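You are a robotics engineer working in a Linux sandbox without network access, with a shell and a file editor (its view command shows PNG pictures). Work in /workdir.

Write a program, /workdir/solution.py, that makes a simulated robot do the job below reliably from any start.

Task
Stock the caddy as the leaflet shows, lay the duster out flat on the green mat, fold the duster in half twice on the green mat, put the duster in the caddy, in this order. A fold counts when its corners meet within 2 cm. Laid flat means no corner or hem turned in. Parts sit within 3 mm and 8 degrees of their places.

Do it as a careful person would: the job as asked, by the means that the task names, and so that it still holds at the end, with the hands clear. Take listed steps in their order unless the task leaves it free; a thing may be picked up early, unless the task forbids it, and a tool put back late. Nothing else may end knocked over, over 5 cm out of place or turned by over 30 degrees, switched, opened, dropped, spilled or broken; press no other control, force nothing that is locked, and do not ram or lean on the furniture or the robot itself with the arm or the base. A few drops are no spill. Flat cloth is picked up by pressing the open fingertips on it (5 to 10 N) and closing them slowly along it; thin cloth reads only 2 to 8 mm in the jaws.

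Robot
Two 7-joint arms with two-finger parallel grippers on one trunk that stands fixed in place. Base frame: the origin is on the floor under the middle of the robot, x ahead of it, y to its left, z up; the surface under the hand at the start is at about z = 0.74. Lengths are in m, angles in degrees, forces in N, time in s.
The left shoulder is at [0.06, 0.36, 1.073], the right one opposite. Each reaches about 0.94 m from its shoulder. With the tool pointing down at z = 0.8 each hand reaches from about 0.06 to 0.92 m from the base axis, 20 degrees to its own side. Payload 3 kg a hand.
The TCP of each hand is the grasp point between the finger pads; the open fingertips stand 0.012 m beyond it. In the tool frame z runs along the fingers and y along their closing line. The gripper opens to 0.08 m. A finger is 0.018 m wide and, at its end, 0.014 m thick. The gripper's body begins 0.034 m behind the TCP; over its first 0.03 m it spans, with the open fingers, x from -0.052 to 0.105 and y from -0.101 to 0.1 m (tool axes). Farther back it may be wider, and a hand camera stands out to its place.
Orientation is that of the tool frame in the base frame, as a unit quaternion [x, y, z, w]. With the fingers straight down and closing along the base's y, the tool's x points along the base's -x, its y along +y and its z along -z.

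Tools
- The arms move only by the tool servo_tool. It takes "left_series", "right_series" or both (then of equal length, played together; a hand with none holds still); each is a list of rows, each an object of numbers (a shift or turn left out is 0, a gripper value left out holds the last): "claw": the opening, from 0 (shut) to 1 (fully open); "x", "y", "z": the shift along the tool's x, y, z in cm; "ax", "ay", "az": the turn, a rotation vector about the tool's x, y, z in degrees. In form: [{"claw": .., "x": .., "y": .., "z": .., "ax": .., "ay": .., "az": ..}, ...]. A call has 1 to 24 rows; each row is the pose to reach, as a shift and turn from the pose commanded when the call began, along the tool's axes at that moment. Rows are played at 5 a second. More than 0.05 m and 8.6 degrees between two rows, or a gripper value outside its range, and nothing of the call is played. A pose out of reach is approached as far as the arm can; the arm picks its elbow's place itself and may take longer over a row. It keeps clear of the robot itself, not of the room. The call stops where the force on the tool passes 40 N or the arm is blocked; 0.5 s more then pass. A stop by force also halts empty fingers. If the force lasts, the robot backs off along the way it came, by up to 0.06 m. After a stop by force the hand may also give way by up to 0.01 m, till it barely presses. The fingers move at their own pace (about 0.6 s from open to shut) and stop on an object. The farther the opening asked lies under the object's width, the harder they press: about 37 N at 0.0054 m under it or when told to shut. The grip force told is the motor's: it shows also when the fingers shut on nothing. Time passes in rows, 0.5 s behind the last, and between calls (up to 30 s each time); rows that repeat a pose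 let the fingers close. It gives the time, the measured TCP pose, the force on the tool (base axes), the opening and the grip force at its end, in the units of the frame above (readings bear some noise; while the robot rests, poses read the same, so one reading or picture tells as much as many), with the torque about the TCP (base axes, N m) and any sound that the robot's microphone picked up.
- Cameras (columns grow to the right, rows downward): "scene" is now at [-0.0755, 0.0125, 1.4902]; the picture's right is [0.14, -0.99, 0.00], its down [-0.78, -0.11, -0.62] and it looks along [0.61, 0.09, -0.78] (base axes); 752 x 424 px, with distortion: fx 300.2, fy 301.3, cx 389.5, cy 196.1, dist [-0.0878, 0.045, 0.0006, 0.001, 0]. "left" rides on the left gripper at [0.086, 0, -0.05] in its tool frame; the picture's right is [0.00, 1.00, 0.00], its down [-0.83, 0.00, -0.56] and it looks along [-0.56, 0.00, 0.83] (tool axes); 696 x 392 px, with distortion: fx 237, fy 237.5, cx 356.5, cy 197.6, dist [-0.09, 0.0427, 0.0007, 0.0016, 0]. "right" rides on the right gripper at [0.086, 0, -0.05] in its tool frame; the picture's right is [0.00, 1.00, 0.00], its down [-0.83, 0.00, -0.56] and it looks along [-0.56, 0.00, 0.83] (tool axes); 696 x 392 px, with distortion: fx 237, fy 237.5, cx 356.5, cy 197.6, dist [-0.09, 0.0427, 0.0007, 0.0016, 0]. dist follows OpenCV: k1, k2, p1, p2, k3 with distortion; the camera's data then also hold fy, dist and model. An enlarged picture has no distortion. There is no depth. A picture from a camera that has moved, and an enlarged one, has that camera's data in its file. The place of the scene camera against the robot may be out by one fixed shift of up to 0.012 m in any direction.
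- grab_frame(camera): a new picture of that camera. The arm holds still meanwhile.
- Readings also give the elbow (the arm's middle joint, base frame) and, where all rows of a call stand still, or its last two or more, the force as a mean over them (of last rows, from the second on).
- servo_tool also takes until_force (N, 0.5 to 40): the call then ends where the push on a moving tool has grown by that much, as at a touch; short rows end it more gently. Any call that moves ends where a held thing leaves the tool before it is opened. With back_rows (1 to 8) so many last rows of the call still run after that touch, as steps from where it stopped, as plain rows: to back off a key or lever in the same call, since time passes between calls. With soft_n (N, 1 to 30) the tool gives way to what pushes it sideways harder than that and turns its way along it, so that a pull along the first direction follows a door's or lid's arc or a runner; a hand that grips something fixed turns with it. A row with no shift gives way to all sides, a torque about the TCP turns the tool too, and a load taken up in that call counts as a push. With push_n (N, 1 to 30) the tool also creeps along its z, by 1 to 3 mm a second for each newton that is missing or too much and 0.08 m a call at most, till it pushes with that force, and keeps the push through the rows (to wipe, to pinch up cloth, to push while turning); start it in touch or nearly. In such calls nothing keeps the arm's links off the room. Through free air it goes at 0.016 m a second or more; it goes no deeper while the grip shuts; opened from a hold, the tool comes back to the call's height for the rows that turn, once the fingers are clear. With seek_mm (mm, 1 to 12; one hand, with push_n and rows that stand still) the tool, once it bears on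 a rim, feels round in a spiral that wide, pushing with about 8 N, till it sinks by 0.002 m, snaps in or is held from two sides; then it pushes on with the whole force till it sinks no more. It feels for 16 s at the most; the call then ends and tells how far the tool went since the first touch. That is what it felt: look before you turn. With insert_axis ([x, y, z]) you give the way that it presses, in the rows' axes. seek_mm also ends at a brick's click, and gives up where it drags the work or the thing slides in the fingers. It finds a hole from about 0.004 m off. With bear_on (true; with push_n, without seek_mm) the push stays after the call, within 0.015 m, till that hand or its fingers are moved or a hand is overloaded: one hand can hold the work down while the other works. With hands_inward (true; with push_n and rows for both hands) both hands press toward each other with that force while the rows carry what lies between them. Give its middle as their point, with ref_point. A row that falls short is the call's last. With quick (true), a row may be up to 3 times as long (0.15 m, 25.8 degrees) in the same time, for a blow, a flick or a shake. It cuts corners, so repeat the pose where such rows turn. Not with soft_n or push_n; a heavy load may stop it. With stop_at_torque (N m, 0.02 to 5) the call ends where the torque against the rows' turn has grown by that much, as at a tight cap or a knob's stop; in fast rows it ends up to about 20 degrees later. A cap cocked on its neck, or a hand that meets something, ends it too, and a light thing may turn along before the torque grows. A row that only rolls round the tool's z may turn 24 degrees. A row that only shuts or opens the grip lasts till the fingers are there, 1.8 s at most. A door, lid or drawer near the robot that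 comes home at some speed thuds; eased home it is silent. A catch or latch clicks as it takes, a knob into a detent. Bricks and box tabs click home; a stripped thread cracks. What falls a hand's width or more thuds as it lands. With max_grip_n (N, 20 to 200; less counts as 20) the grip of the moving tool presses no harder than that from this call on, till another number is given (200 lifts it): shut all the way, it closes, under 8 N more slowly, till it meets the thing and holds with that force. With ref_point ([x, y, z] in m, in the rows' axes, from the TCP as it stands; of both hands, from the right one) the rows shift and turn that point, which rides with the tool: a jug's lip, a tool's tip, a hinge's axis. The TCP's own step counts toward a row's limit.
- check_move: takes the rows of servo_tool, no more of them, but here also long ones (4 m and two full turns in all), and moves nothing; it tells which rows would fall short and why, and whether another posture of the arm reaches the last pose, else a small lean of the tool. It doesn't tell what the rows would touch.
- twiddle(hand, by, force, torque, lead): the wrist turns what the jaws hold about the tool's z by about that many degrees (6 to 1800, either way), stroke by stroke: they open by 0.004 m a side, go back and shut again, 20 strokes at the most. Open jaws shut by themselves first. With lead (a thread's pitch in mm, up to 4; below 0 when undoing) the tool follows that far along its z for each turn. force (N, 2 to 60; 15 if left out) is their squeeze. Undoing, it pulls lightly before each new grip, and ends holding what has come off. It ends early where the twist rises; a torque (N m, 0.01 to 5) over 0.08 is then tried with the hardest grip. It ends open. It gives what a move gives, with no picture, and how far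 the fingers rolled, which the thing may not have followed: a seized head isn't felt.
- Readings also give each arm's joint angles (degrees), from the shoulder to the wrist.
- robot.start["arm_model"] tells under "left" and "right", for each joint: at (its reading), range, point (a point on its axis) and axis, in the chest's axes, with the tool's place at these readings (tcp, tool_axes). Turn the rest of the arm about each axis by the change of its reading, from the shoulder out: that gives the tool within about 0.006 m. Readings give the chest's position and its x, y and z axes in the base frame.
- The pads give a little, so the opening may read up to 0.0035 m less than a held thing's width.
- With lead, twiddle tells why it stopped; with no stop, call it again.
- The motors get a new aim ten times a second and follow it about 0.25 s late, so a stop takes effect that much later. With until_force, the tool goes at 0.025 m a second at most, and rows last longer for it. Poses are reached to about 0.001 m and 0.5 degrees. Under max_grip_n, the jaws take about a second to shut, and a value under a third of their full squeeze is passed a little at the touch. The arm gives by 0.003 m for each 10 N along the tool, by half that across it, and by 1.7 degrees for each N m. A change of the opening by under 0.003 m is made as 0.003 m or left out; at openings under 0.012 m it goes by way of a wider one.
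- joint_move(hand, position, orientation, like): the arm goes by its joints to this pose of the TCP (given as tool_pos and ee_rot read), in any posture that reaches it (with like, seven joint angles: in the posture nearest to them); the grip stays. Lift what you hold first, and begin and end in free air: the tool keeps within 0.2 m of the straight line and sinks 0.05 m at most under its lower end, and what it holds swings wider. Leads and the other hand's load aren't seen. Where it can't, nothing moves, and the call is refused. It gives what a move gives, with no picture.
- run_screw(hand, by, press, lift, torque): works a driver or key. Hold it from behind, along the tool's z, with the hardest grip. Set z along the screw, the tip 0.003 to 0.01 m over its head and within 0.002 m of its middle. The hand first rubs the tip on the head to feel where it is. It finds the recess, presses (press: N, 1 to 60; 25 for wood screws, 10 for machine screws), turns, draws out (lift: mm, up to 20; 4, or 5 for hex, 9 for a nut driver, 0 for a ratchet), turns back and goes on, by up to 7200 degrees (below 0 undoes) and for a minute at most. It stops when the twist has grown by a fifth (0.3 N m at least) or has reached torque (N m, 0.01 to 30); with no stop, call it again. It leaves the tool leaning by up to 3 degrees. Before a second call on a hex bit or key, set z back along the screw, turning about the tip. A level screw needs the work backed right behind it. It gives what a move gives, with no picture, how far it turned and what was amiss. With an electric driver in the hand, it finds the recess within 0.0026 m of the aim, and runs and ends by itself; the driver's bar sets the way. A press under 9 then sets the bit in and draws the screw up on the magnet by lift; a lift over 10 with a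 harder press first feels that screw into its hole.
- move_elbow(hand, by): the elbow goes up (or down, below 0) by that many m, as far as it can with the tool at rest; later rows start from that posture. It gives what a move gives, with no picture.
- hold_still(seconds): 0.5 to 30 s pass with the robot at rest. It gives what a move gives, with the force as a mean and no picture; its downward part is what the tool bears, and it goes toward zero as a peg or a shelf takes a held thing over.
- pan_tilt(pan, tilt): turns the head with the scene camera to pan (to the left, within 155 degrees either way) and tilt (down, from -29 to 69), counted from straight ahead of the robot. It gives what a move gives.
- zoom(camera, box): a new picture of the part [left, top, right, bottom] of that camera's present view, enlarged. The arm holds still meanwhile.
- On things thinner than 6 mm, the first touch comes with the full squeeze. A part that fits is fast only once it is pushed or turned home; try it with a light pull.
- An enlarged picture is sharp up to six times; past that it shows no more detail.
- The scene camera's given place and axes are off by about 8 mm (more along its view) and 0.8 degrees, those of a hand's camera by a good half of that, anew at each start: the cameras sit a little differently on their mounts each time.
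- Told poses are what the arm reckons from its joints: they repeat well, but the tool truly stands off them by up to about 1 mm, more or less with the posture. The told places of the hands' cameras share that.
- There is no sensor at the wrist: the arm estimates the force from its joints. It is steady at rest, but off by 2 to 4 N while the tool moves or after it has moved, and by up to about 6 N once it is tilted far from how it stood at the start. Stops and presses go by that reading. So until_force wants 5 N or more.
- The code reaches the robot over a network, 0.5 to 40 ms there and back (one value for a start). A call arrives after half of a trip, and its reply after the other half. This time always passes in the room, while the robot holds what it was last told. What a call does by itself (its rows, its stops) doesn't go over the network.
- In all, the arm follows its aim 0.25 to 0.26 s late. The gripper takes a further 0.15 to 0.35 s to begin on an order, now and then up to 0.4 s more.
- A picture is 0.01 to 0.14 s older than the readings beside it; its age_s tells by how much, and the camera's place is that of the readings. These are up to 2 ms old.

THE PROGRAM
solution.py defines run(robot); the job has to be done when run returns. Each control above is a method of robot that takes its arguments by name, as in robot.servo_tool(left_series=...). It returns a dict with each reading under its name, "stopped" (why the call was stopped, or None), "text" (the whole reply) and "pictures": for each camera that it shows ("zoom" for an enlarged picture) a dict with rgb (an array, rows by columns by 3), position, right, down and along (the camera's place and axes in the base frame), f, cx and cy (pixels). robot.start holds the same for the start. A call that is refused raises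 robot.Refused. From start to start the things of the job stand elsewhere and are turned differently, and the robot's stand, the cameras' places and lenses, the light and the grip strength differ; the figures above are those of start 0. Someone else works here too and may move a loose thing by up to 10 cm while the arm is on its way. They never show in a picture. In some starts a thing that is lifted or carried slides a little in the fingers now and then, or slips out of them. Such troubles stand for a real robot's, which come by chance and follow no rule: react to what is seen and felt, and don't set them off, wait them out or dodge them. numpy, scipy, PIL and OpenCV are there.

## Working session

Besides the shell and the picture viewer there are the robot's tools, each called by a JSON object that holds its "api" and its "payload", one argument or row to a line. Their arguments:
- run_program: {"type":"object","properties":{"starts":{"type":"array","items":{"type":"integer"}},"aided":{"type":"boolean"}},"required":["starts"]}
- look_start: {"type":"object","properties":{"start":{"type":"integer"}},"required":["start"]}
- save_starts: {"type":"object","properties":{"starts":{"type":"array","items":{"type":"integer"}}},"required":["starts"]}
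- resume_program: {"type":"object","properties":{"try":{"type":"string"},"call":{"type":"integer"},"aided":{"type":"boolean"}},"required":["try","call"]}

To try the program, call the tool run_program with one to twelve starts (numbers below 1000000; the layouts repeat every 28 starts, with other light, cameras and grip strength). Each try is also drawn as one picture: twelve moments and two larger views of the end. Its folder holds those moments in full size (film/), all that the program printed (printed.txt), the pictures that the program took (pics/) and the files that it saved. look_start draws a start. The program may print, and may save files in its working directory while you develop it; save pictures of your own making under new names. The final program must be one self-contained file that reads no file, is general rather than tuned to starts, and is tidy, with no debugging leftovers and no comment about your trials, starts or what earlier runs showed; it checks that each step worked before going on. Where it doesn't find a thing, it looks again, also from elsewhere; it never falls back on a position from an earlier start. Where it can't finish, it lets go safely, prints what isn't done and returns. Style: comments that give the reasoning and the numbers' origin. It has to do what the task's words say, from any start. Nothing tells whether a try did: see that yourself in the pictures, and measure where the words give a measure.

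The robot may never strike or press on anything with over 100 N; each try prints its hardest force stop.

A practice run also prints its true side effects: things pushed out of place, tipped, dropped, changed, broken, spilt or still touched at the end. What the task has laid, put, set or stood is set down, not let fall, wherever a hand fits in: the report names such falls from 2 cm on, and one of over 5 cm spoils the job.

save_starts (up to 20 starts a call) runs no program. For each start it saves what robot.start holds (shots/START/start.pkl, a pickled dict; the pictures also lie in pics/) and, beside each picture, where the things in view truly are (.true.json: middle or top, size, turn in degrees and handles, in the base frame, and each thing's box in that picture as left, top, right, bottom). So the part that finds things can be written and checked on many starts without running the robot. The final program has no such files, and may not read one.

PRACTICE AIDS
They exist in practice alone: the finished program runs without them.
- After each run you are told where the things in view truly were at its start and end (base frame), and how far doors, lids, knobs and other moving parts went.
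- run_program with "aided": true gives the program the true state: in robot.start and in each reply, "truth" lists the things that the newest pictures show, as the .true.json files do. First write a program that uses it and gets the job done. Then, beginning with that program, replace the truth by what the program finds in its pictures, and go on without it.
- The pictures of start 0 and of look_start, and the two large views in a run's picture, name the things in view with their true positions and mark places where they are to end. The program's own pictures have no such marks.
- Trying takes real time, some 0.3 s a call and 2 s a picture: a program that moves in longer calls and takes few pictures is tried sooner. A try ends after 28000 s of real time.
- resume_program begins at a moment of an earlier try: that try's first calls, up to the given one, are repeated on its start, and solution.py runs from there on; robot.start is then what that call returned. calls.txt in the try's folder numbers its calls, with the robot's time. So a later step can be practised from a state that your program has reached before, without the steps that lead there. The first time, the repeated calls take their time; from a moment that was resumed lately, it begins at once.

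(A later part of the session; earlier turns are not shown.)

```bash
cd /workdir && ls && wc -l src/*.py dev/*.py && cat mk.sh && cat src/00_head.py src/10_geometry.py src/20_camera.py src/30_arm.py
```

```text
dev
layouts.txt
mk.sh
mont.py
pics
runs
shots
solution.py
src
start0
view
    70 src/00_head.py
    67 src/10_geometry.py
    94 src/20_camera.py
   318 src/30_arm.py
   111 src/40_table.py
   142 src/45_caddy.py
   232 src/50_parts.py
   326 src/55_stock.py
   110 src/60_outline.py
   297 src/65_duster.py
    30 dev/c0.py
    24 dev/c1.py
    22 dev/c2.py
    14 dev/cl.py
    44 dev/dbg.py
    16 dev/e1.py
    14 dev/e2.py
    18 dev/e3.py
    13 dev/e4.py
    10 dev/e5.py
    20 dev/e6.py
    18 dev/e7.py
    10 dev/e8.py
    17 dev/e9.py
    36 dev/fake.py
    18 dev/heaps.py
    70 dev/k0.py
    10 dev/k1.py
    19 dev/k2.py
    26 dev/offline.py
    14 dev/s1.py
    19 dev/s2.py
    50 dev/s3.py
    44 dev/s4.py
    14 dev/t1.py
    13 dev/t10.py
    15 dev/t11.py
    19 dev/t12.py
    15 dev/t13.py
    12 dev/t2.py
    30 dev/t20.py
    18 dev/t21.py
    15 dev/t22.py
    12 dev/t23.py
    19 dev/t24.py
     7 dev/t25.py
    15 dev/t26.py
    28 dev/t27.py
    17 dev/t3.py
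    19 dev/t4.py
    24 dev/t5.py
    22 dev/t6.py
    16 dev/t7.py
     5 dev/t8.py
    15 dev/t9.py
    11 dev/tiles.py
   183 dev/xlib.py
  2887 total
#!/bin/bash
# usage: mk.sh [dev files...]  -> solution.py
cd /workdir; cat src/*.py "$@" > solution.py && python3 -m pyflakes solution.py 2>/dev/null | head; python3 -c "import ast;ast.parse(open('solution.py').read())"
"""Stock the guitar care caddy, then lay out, fold and stow the duster.

Everything is worked out in the table's frame: its origin lies on the table top under the middle
of the green mat, x points away from the robot, y towards the caddy and z up. Lengths are in m and
angles in degrees, except that joint angles are in radians.
"""
import itertools
import math
from collections import namedtuple

import cv2
import numpy as np
from scipy import ndimage
from scipy.optimize import least_squares
from scipy.spatial.transform import Rotation, Slerp

HANDS = ("left", "right")
UP = np.array([0.0, 0.0, 1.0])

# From the robot's description.
TABLE_HEIGHT = 0.74
FULL_OPENING = 0.08
TIP = 0.012                                   # the fingertips stand this far beyond the TCP
CAMERA = np.array([0.086, 0.0, -0.05])        # a hand's camera in the tool frame
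ROW_SHIFT, ROW_TURN, ROWS = 0.045, 7.8, 24    # a little under the limits of servo_tool

# Sizes of the things of the job, measured in close pictures and by touch.
MAT_HALF = np.array([0.16, 0.17])
MAT_TOP = 0.002
TABLE_EDGES = np.array([-0.18, -0.185])       # the near one and the right one
RIM = 0.03                                    # height of the caddy
FELT = 0.006                                  # height of the caddy's floor
CADDY_HALF = np.array([0.128, 0.105])
SIDE = 0.25                                   # the duster is a square


class Unfinished(Exception):
    """A step of the job can't be done."""


# Colours relative to the grey of the table under the same light.
WHITE, BLACK, GRAPHITE = (1.2, 1.15, 1.1), (0.27, 0.26, 0.26), (0.42, 0.42, 0.43)
YELLOW, BRASS, RED, BLUE = (1.1, 0.85, 0.28), (0.8, 0.63, 0.3), (0.8, 0.3, 0.27), (0.33, 0.5, 0.8)
BLACK_TOP, WHITE_TOP = (BLACK, (0.48, 0.48, 0.48)), (WHITE, (1.6, 1.55, 1.5))
RED_TOP, BLUE_TOP = (RED, (1.3, 0.68, 0.64)), (BLUE, (0.6, 0.85, 1.25))
BORE = (0.19, 0.11, 0.03), (0.2, 0.17, 0.11), (0.6, 0.6, 0.6)

# The parts in the leaflet's order, which fills the row of holes from left to right. `hole` is the
# place along that row, `grip` the TCP's height over the part's foot, `top` the colours of its upper
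# end, and `sections` its body and cap as (from height, to height, half width, colour).
Part = namedtuple("Part", "name hole grip square top sections")
PARTS = [
    Part("guitar polish bottle", 0.0820, 0.063, False, BLACK_TOP, [(0, 0.063, 0.016, WHITE), (0.0713, 0.090, 0.0098, BLACK)]),
    Part("fret oil bottle", 0.0408, 0.052, False, BLACK_TOP, [(0, 0.052, 0.013, YELLOW), (0.0584, 0.074, 0.008, BLACK)]),
    Part("string wax stick", 0.0064, 0.058, False, RED_TOP, [(0, 0.068, 0.009, RED)]),
    Part("soundhole humidifier", -0.0253, 0.060, True, BLUE_TOP, [(0, 0.074, 0.0105, BLUE)]),
    Part("brass slide", -0.0600, 0.052, False, BORE, [(0, 0.060, 0.012, BRASS)]),
    Part("graphite tube", -0.0917, 0.056, False, WHITE_TOP, [(0, 0.038, 0.0075, GRAPHITE), (0.0426, 0.054, 0.0047, WHITE)]),
]
HOLE_ROW = 0.100                              # from the caddy's middle towards its far end
PLAY = 0.001                                  # a hole is this much wider than its part, each side


def girth(part):
    """Half the part's width."""
    return part.sections[0][2]


def stature(part):
    return part.sections[-1][1]

# ---------------------------------------------------------------------------------- geometry

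def unit(v):
    return np.asarray(v, float) / np.linalg.norm(v)


def length(v):
    return float(np.linalg.norm(v))


def at(xy, z):
    return np.array([xy[0], xy[1], z], float)


def way(degrees):
    return np.array([math.cos(math.radians(degrees)), math.sin(math.radians(degrees))])


def heading(v):
    return math.degrees(math.atan2(v[1], v[0]))


def leftward(v):
    return np.array([-v[1], v[0]])


def wrap(degrees, period=360):
    return (degrees + period / 2) % period - period / 2


def spin(degrees, axis=UP):
    return Rotation.from_rotvec(np.radians(degrees) * unit(axis)).as_matrix()


def angle_between(a, b):
    return math.degrees(Rotation.from_matrix(a.T @ b).magnitude())


def downward(side, lean=0.0):
    """Tool axes with the fingers down and the camera towards the heading `side`.

    `lean` tips the fingers towards the camera's side. It turns about the closing line, so both
    fingers stay level and can still grip an upright thing or press on the mat together."""
    return spin(side) @ spin(-lean, [0, 1, 0]) @ np.diag([1.0, -1.0, -1.0])


class Solid:
    """A box, or a cylinder along its third axis, that the arms keep clear of."""

    def __init__(self, centre, half, axes=np.eye(3), rod=False):
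        self.centre, self.half, self.axes, self.rod = np.array(centre), np.array(half), axes, rod

    def distance(self, points):
        local = np.abs((points - self.centre) @ self.axes)
        if self.rod:
            local[..., 0] = local[..., 1] = np.hypot(local[..., 0], local[..., 1])
        out = local - self.half
        if self.rod:
            out = out[..., 1:]
        return np.linalg.norm(np.maximum(out, 0), axis=-1) + np.minimum(out.max(-1), 0)


def block(x, y, top):
    """The box that stands on the table between these x and these y."""
    return Solid([np.mean(x), np.mean(y), top / 2], [np.ptp(x) / 2, np.ptp(y) / 2, top / 2])


# ----------------------------------------------------------------------------------- cameras

class View:
    """A picture with its camera's place and axes (right, down, along) and the table's grey in it."""

    def __init__(self, camera, picture, position, axes, grey, opening):
        self.camera, self.picture, self.position, self.axes, self.grey = camera, picture, position, axes, grey
        self.rgb = np.asarray(picture["rgb"], np.float32)
        self.focal = np.array([picture["f"], picture.get("fy", picture["f"])])
        self.middle = np.array([picture["cx"], picture["cy"]])
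        self.dist = picture.get("dist", [0.0] * 5)
        self.shades = np.log(cv2.GaussianBlur(self.rgb, (0, 0), 0.6) / np.float32(grey) + 0.08)
        self.likenesses = {}
        self.opening = opening

    def pixels(self, points):
        """Where the points show in the picture, and whether they do."""
        local = (np.asarray(points) - self.position) @ self.axes
        depth = np.maximum(local[..., 2], 1e-3)
        x, y = local[..., 0] / depth, local[..., 1] / depth
        k1, k2, p1, p2 = self.dist[:4]
        r2 = x * x + y * y
        k = 1 + k1 * r2 + k2 * r2 * r2
        uv = np.stack([x * k + 2 * p1 * x * y + p2 * (r2 + 2 * x * x),
                       y * k + p1 * (r2 + 2 * y * y) + 2 * p2 * x * y], -1) * self.focal + self.middle
        seen = (local[..., 2] > 0.02) & (uv >= 0).all(-1) & (uv <= np.array(self.rgb.shape[1::-1]) - 1).all(-1)
        if self.camera in HANDS:
            # The fingers, 0.105 from the camera, begin 17 degrees below its axis, and the body at 37.
            seen &= y < np.where(np.abs(x) < self.opening / 2 / 0.105, math.tan(math.radians(36)), math.tan(math.radians(15.5)))
        return uv, seen

    def colours(self, points, image=None):
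        """The colours at these points (or the values of another image of the same size)."""
        image = self.rgb if image is None else image
        uv, seen = self.pixels(points)
        layers = image.reshape(image.shape[:2] + (-1,))
        values = np.stack([ndimage.map_coordinates(layers[..., i], [uv[..., 1], uv[..., 0]], order=1, mode="nearest")
                           for i in range(layers.shape[2])], -1)
        return (values if image.ndim == 3 else values[..., 0]), seen

    def likeness(self, colour):
        """From 0 to 1 for each pixel. Shade changes brightness far more than hue, so hue counts more."""
        if colour not in self.likenesses:
            off = self.shades - np.log(np.float32(colour) + 0.08)
            light = off.mean(-1)
            hue = np.linalg.norm(off - light[..., None], axis=-1)
            coloured = np.ptp(colour) > 0.2 * max(colour)
            self.likenesses[colour] = 1 / (1 + (light / (0.55 if coloured else 0.35)) ** 4 + (hue / (0.22 if coloured else 0.1)) ** 4)
        return self.likenesses[colour]


def level_grid(centre, half, z, step):
    """Points on a level plane; rows run along x and columns along y."""
    half = np.broadcast_to(half, 2)
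    x, y = (centre[i] + np.arange(-round(half[i] / step), round(half[i] / step) + 1) * step for i in (0, 1))
    return np.stack(np.broadcast_arrays(x[:, None], y[None, :], z), -1).astype(float)


def blobs(mask):
    """The connected parts of a mask, largest first."""
    labels, count = ndimage.label(mask)
    order = np.argsort(-np.bincount(labels.ravel(), minlength=count + 1)[1:])
    return (labels == i + 1 for i in order)


def edge_offsets(view, points, normals, reach, signal, contrast, run=0.003):
    """How far along its normal from each point `signal` of the colour falls; NaN where it doesn't.

    The profile is averaged over `run` either way along the edge, against the grain of the picture."""
    steps = np.linspace(-reach, reach, 41)
    along = np.cross(normals, UP)[:, None, None] * np.linspace(-run, run, 5)[None, None, :, None]
    rgb, seen = view.colours(points[:, None, None] + normals[:, None, None] * steps[None, :, None, None] + along)
    profiles = signal(rgb).mean(2)
    offsets = np.full(len(points), np.nan)
    for i, profile in enumerate(profiles):
        inside, outside = np.median(profile[:7]), np.median(profile[-7:])
        level = profile - (inside + outside) / 2
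        falls = np.flatnonzero((level[:-1] > 0) & (level[1:] <= 0))
        if seen[i].all() and inside - outside > contrast and len(falls) == 1:
            j = falls[0]
            offsets[i] = steps[j] + (steps[1] - steps[0]) * level[j] / (level[j] - level[j + 1])
    return offsets


def greenness(rgb):
    """High on the mat, and about nil on all that borders on it: grey table, wood, floor, duster."""
    return np.maximum(0, 2 * rgb[..., 1] - rgb[..., 0] - np.maximum(rgb[..., 0], rgb[..., 2]))


def soften(misses):
    """Residuals whose squares grow ever more slowly beyond 1, so that stray points count little."""
    return np.sign(misses) * np.sqrt(np.log1p(misses ** 2))


# -------------------------------------------------------------------------------------- arms

def hand_points(opening):
    """Points on the outside of the gripper in the tool frame, close enough to meet a thin tube.

    The body is 0.064 thick; only its plug and the camera stand out to the told limits."""
    body = itertools.product(np.linspace(-0.032, 0.032, 6), np.linspace(-0.101, 0.101, 17), [-0.034])
    shoulders = itertools.product([-0.032, 0.032], np.linspace(-0.101, 0.101, 5), [-0.1])
    plug = itertools.product([-0.052], [-0.03, 0.0, 0.03], [-0.045, -0.1])
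    camera = itertools.product([0.05, 0.065, 0.08, 0.093, 0.105], [-0.024, -0.008, 0.008, 0.024], [-0.034])
    profile = [(0, TIP), (0.007, TIP), (0.014, TIP), (0.014, -0.004), (0.021, -0.015), (0.028, -0.025)]
    fingers = [(x, s * (opening / 2 + y), z) for x in (-0.009, 0, 0.009) for s in (-1, 1) for y, z in profile]
    return np.array([*body, *shoulders, *plug, *camera, (0.112, 0, -0.07), *fingers])


class Arm:
    """Kinematics of one arm from robot.start["arm_model"], for many postures at once."""

    # Balls that fill the hand and the wrist: x, y, z in the tool frame, and the radius.
    HAND_BALLS = np.array([[0, 0, -0.012, 0.026], [0.086, 0, -0.055, 0.028], [-0.035, 0, -0.075, 0.02]]
                          + [[0, y, -0.066, 0.036] for y in (-0.07, -0.035, 0, 0.035, 0.07)]
                          + [[0, 0, -0.13, 0.05], [0, 0, -0.185, 0.055], [0, 0, -0.24, 0.055]])
    RADII = np.r_[HAND_BALLS[:, 3], 0.075, 0.07, 0.065, 0.065, 0.08, 0.07, 0.07, 0.08]

    def __init__(self, model, origin, axes):
        self.zero = np.radians(model["at"])
        self.low, self.high = np.radians(model["range"]).T
        self.points = np.array(model["point"]) @ axes.T + origin
        self.axes = np.array([unit(axes @ a) for a in model["axis"]])
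        self.tcp = axes @ model["tcp"] + origin
        self.tool = Rotation.from_matrix(axes @ np.transpose(model["tool_axes"])).as_matrix()
        self.shoulder = self.points[0]

    def forward(self, q):
        """TCP, tool axes, and the point and axis of each joint."""
        turn, shift = np.tile(np.eye(3), (len(q), 1, 1)), np.zeros((len(q), 3))
        points, axes = np.zeros((2, len(q), 7, 3))
        for i in range(7):
            points[:, i], axes[:, i] = turn @ self.points[i] + shift, turn @ self.axes[i]
            cross, by = np.cross(np.eye(3), self.axes[i]), (q[:, i] - self.zero[i])[:, None, None]
            turn = turn @ (np.eye(3) + np.sin(by) * cross + (1 - np.cos(by)) * (cross @ cross))
            shift = points[:, i] - turn @ self.points[i]
        return turn @ self.tcp + shift, turn @ self.tool, points, axes

    def guess(self, p, R):
        """The elbow-up posture, swung towards p and rolled towards R."""
        q = np.tile(np.radians([0.0, 15, 0, 125, 0, 40, 0]), (len(p), 1))
        tcp, tool, _, axes = (a[0] for a in self.forward(q[:1]))
        out = p - self.shoulder
        swing = wrap(np.degrees(np.arctan2(out[:, 1], out[:, 0])) - heading(tcp - self.shoulder))
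        roll = np.degrees(np.arctan2(R[:, 1, 1], R[:, 0, 1])) - heading(tool[:, 1]) - swing
        middle = np.degrees(self.low[6] + self.high[6]) / 2
        q[:, 0] = np.radians(swing * np.sign(axes[0, 2]))
        q[:, 6] = np.radians(middle + wrap(roll * np.sign(axes[6, 2]) - middle))
        return q

    def solve(self, p, R, q, steps=12):
        """Postures near q that bring the tool to p and R, and by how much they miss.

        Damped least squares; the spare freedom keeps the elbow upright, as the robot does."""
        for _ in range(steps):
            q = np.clip(q, self.low, self.high)
            tcp, tool, points, axes = self.forward(q)
            miss = np.c_[p - tcp, 0.3 * Rotation.from_matrix(R @ tool.transpose(0, 2, 1)).as_rotvec()]
            J = np.concatenate([np.cross(axes, tcp[:, None] - points), 0.3 * axes], 2).transpose(0, 2, 1)
            wish = -0.3 * q * [0, 0, 1, 0, 0, 0, 0]
            step = np.linalg.solve(J @ J.transpose(0, 2, 1) + 3e-4 * np.eye(6), miss[..., None] - J @ wish[..., None])
            step = (J.transpose(0, 2, 1) @ step)[..., 0] + wish
            q = q + step / np.maximum(1, np.abs(step).max(1) / 0.4)[:, None]
        return np.clip(q, self.low, self.high), np.linalg.norm(miss, axis=1)

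    def strain(self, q):
        """0 in the free range; 1 for each joint at its limit or for an elbow all but straight."""
        low = np.where(np.arange(7) == 3, np.radians(30), self.low)
        room = np.degrees(np.minimum(q - low, self.high - q)) / [15, 15, 15, 9, 15, 15, 20]
        return (np.maximum(0, 1 - room) ** 2).sum(-1)

    def balls(self, q):
        """Centres of the balls that fill the arm, from the fingers up to the shoulder."""
        tcp, tool, points, _ = self.forward(q)
        shoulder, upper, elbow, wrist = points[:, 0], points[:, 2], points[:, 3], points[:, 5]
        links = [wrist + (elbow - wrist) * f for f in (0, 0.25, 0.5, 0.75, 1)]
        links += [shoulder + (upper - shoulder) * f for f in (0.8, 0.4, 0)]
        return np.concatenate([tcp[:, None] + self.HAND_BALLS[:, :3] @ tool.transpose(0, 2, 1), np.stack(links, 1)], 1)


def arms_apart(balls, others):
    """The gap between two arms for each pair of postures."""
    gaps = np.linalg.norm(balls[:, :, None] - others[:, None], axis=-1) - Arm.RADII[:, None] - Arm.RADII
    return gaps.min((1, 2))


def other(hand):
    return HANDS[hand == "left"]


class Rig:
    """The robot as seen from the table: readings, pictures, planning and moves."""

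    def __init__(self, robot):
        self.robot, self.last = robot, robot.start
        self.mounts = {hand: np.zeros(6) for hand in HANDS}   # each camera's shift and turn off its told place
        self.greys = {camera: np.full(3, 140.0) for camera in HANDS + ("scene",)}
        self.loads = {hand: np.zeros((0, 3)) for hand in HANDS}   # points of what a hand holds, in its frame
        self.solids = {}
        self.set_frame(np.array([0, 0, TABLE_HEIGHT]), np.eye(3))

    def set_frame(self, origin, axes):
        self.origin, self.axes = origin, axes
        start = self.robot.start
        chest = axes.T @ (start["chest position"] - origin), axes.T @ np.transpose(start["chest axes"])
        self.arms = {hand: Arm(start["arm_model"][hand], *chest) for hand in HANDS}

    def shift_frame(self, shift, turn):
        self.set_frame(self.origin + self.axes @ shift, self.axes @ spin(turn))

    def call(self, name, **arguments):
        reply = getattr(self.robot, name)(**arguments)
        if "left_tool_pos" in reply:
            self.last = reply
        return reply

    # Readings and pictures.

    def pose(self, hand):
        return (self.axes.T @ (self.last[hand + "_tool_pos"] - self.origin),
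                self.axes.T @ Rotation.from_quat(self.last[hand + "_ee_rot"]).as_matrix())

    def joints(self, hand):
        return np.radians(self.last[hand + "_joint angles"])[None]

    def opening(self, hand):
        return self.last[hand + "_width"]

    def force(self, hand):
        return self.axes.T @ self.last[hand + "_ft_force"]

    def view(self, camera, picture):
        position = self.axes.T @ (picture["position"] - self.origin)
        axes = self.axes.T @ np.stack([picture[k] for k in ("right", "down", "along")], 1)
        if camera in HANDS:
            mount = self.mounts[camera]
            position, axes = position + axes @ mount[:3], axes @ Rotation.from_rotvec(mount[3:]).as_matrix()
        return View(camera, picture, position, axes, self.greys[camera], self.opening(camera) if camera in HANDS else 0)

    def look(self, camera):
        return self.view(camera, self.call("grab_frame", camera=camera)["pictures"][camera])

    def zoom(self, view, points):
        """An enlargement of the part of `view` that holds these points."""
        uv = view.pixels(np.reshape(points, (-1, 3)))[0]
        size = np.array(view.rgb.shape[1::-1])
        low = np.clip(uv.min(0), 0, size - 20)
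        box = np.r_[low, np.clip(uv.max(0), low + 20, size)]
        return self.view(view.camera, self.call("zoom", camera=view.camera, box=box.tolist())["pictures"]["zoom"])

    # Planning.

    def clearance(self, hand, q, opening, ignore=()):
        """For each posture, the smallest gap between this arm and the things in the room."""
        arm = self.arms[hand]
        tcp, tool = arm.forward(q)[:2]
        points = tcp[:, None] + np.r_[hand_points(opening), self.loads[hand]] @ tool.transpose(0, 2, 1)
        balls = arm.balls(q)[:, 8:-3]
        gap = np.full(len(q), 0.1)
        for name, solid in self.solids.items():
            if name not in ignore:
                gap = np.minimum(gap, (solid.distance(balls) - arm.RADII[8:-3]).min(1))
                near = solid.distance(tcp) < 0.2
                gap[near] = np.minimum(gap[near], solid.distance(points[near]).min(1))
        return gap

    def weigh(self, hand, paths, opening=FULL_OPENING, ignore=(), start=None):
        """Cost and postures of each path (a list of poses); a cost over 10 rules a path out.

        The cost rises as joints near their limits and as gaps shrink below 25 mm."""
        arm = self.arms[hand]
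        P, R = (np.array([[pose[i] for pose in path] for path in paths]) for i in (0, 1))
        q = arm.guess(P[:, 0], R[:, 0]) if start is None else np.repeat(start, len(P), 0)
        postures, cost = [], np.zeros(len(P))
        for k in range(P.shape[1]):
            q, miss = arm.solve(P[:, k], R[:, k], q, 12 if k else 25)
            tight = np.maximum(0, 1 - self.clearance(hand, q, opening, ignore) / 0.025)
            cost = np.maximum(cost, 8 * arm.strain(q) + 3000 * np.maximum(0, miss - 0.001) + 10 * tight ** 2)
            postures.append(q)
        return cost, np.stack(postures, 1)

    def effort(self, hand, q):
        """A small cost for how far the joints have to go to these postures."""
        return 0.2 * np.abs(q - self.joints(hand)).max(-1)

    # Moves.

    def play(self, tracks, **options):
        """Send rows of (position, axes, opening or None) for one hand or both; None unless stopped."""
        for first in range(0, max(map(len, tracks.values())), ROWS):
            series = {}
            for hand, track in tracks.items():
                p0, R0 = self.pose(hand)
                if length(track[first][0] - p0) > 0.049 or angle_between(track[first][1], R0) > 8.4:
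                    return "the %s arm has fallen short" % hand
                series[hand + "_series"] = rows = []
                for p, R, opening in track[first:first + ROWS]:
                    step = np.r_[100 * R0.T @ (p - p0), Rotation.from_matrix(R0.T @ R).as_rotvec(degrees=True)]
                    rows.append(dict(zip(("x", "y", "z", "ax", "ay", "az"), step.tolist())))
                    if opening is not None:
                        rows[-1]["claw"] = float(np.clip(opening / FULL_OPENING, 0, 1))
            stopped = self.call("servo_tool", **series, **options)["stopped"]
            if stopped:
                return stopped
        return None

    def glide(self, paths, speed=0.2, opening=None, ease=2, rest=0, **options):
        """Go through the poses of each hand's path in step, gathering speed over `ease` rows."""
        paths = {hand: [self.pose(hand)] + list(path) for hand, path in paths.items()}
        spans = np.max([[max(length(b[0] - a[0]) / min(speed / 5, ROW_SHIFT), angle_between(a[1], b[1]) / ROW_TURN, 1e-3)
                         for a, b in zip(path, path[1:])] for path in paths.values()], 0)
        marks = np.r_[0, np.cumsum(spans)]
        count = math.ceil(marks[-1]) + 2 * (ease - 1)
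        pace = np.minimum(ease, np.minimum(np.arange(1, count + 1), np.arange(count, 0, -1)))
        times = np.minimum(np.cumsum(pace) / pace.sum(), 1) * marks[-1]
        times = np.r_[times, [marks[-1]] * rest]
        tracks = {}
        for hand, path in paths.items():
            positions = np.stack([np.interp(times, marks, [p[i] for p, _ in path]) for i in range(3)], 1)
            axes = Slerp(marks, Rotation.from_matrix([R for _, R in path]))(times).as_matrix()
            tracks[hand] = [(p, R, opening) for p, R in zip(positions, axes)]
        return self.play(tracks, **options)

    def route(self, hand, goal, posture, floor=0.0, opening=FULL_OPENING):
        """Poses that lead to the goal over everything in the way, and their smallest gap.

        The hand rises, crosses as the joints would (which keeps the wrist's roll in range and the
        hand off its own shoulder) and comes down. The lowest crossing with room to spare is taken."""
        arm, (p, R), best = self.arms[hand], self.pose(hand), None
        others = self.arms[other(hand)].balls(self.joints(other(hand)))
        for height in floor + np.array([0, 0.03, 0.06, 0.1, 0.14, 0.19, 0.24, 0.3, 0.36]):
            ends = np.array([at(p, max(p[2], height)), at(goal[0], max(goal[0][2], height))])
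            q = arm.solve(ends, np.array([R, goal[1]]), np.r_[self.joints(hand), posture[None]])[0]
            share = np.linspace(0, 1, 13)[:, None]
            q = q[0] + (q[1] - q[0]) * share
            tcp, tool = arm.forward(q)[:2]
            tcp[:, 2] = ends[0, 2] + (ends[1, 2] - ends[0, 2]) * share[:, 0]
            q, miss = arm.solve(tcp, tool, q, 6)
            gaps = np.minimum(self.clearance(hand, q, opening), arms_apart(arm.balls(q), others))
            gap = (gaps - 3 * miss).min()
            if best is None or gap > best[1] + 0.003:
                best = list(zip(tcp, tool)) + [goal], gap
            if gap > 0.025:
                break
        return best

    def travel(self, hand, goal, posture=None, floor=0.0, opening=None, speed=0.22):
        """Bring the tool to the goal through free air; the other arm makes way if it has to."""
        if posture is None:
            posture = self.weigh(hand, [[goal]])[1][0, 0]
        for _ in range(3):
            span = max(self.opening(hand), opening or 0)
            path, gap = self.route(hand, goal, posture, floor, span)
            if gap < 0.015 and not self.parked(other(hand)) and not len(self.loads[other(hand)]):
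                self.park(other(hand))
                path = self.route(hand, goal, posture, floor, span)[0]
            if "left the tool" in (self.glide({hand: path}, speed, opening) or ""):
                return False
            if self.reached(hand, goal):
                return True
        return False

    def reached(self, hand, goal, within=0.005):
        p, R = self.pose(hand)
        return length(p - goal[0]) < within and angle_between(R, goal[1]) < 3

    def parking(self, hand):
        """A pose out to the arm's own side, higher than the leaflets, the tallest things about."""
        swing = heading(self.axes[0]) + (65 if hand == "left" else -65)
        return at(self.arms[hand].shoulder[:2] + 0.4 * way(swing), 0.36), downward(swing + 180)

    def parked(self, hand):
        return length(self.pose(hand)[0] - self.parking(hand)[0]) < 0.03

    def park(self, hand):
        for _ in range(3):
            if self.parked(hand):
                break
            goal = self.parking(hand)
            posture = self.weigh(hand, [[goal]])[1][0, 0]
            self.glide({hand: self.route(hand, goal, posture, opening=self.opening(hand))[0]}, 0.22)

    def set_opening(self, hands, opening, rows=4):
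        """The fingers begin up to 0.75 s late, so the pose is repeated till they are there."""
        rows = [{"claw": float(opening / FULL_OPENING)}] * rows
        return self.call("servo_tool", **{hand + "_series": rows for hand in hands})["stopped"]


def vantage(target, distance, side, lean):
    """The tool's pose from which its camera has the target in the middle of its free field.

    That field runs from the picture's top (-6 degrees off the tool's z) to the fingers (50)."""
    R = downward(side, lean)
    sight = R @ [-math.sin(math.radians(22)), 0, math.cos(math.radians(22))]
    return np.asarray(target) - distance * sight - R @ CAMERA, R


def look_from(rig, hands, target, distance, sides=range(0, 360, 15), leans=(22, 10, 0), opening=None):
    """Look at the target from the first of the leans that comes easily to one of these hands."""
    options = []
    for hand in hands:
        poses = [vantage(target, distance, side, lean) for lean in leans for side in sides]
        cost, q = rig.weigh(hand, [[pose] for pose in poses])
        cost += rig.effort(hand, q[:, 0]) + 0.8 * np.repeat(np.arange(len(leans)), len(sides))
        i = np.argmin(cost)
        options.append((cost[i], hand, poses[i], q[i, 0]))
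    _, hand, pose, posture = min(options, key=lambda option: option[0])
    rig.park(other(hand))
    rig.travel(hand, pose, posture, opening=opening)
    return rig.look(hand)
```

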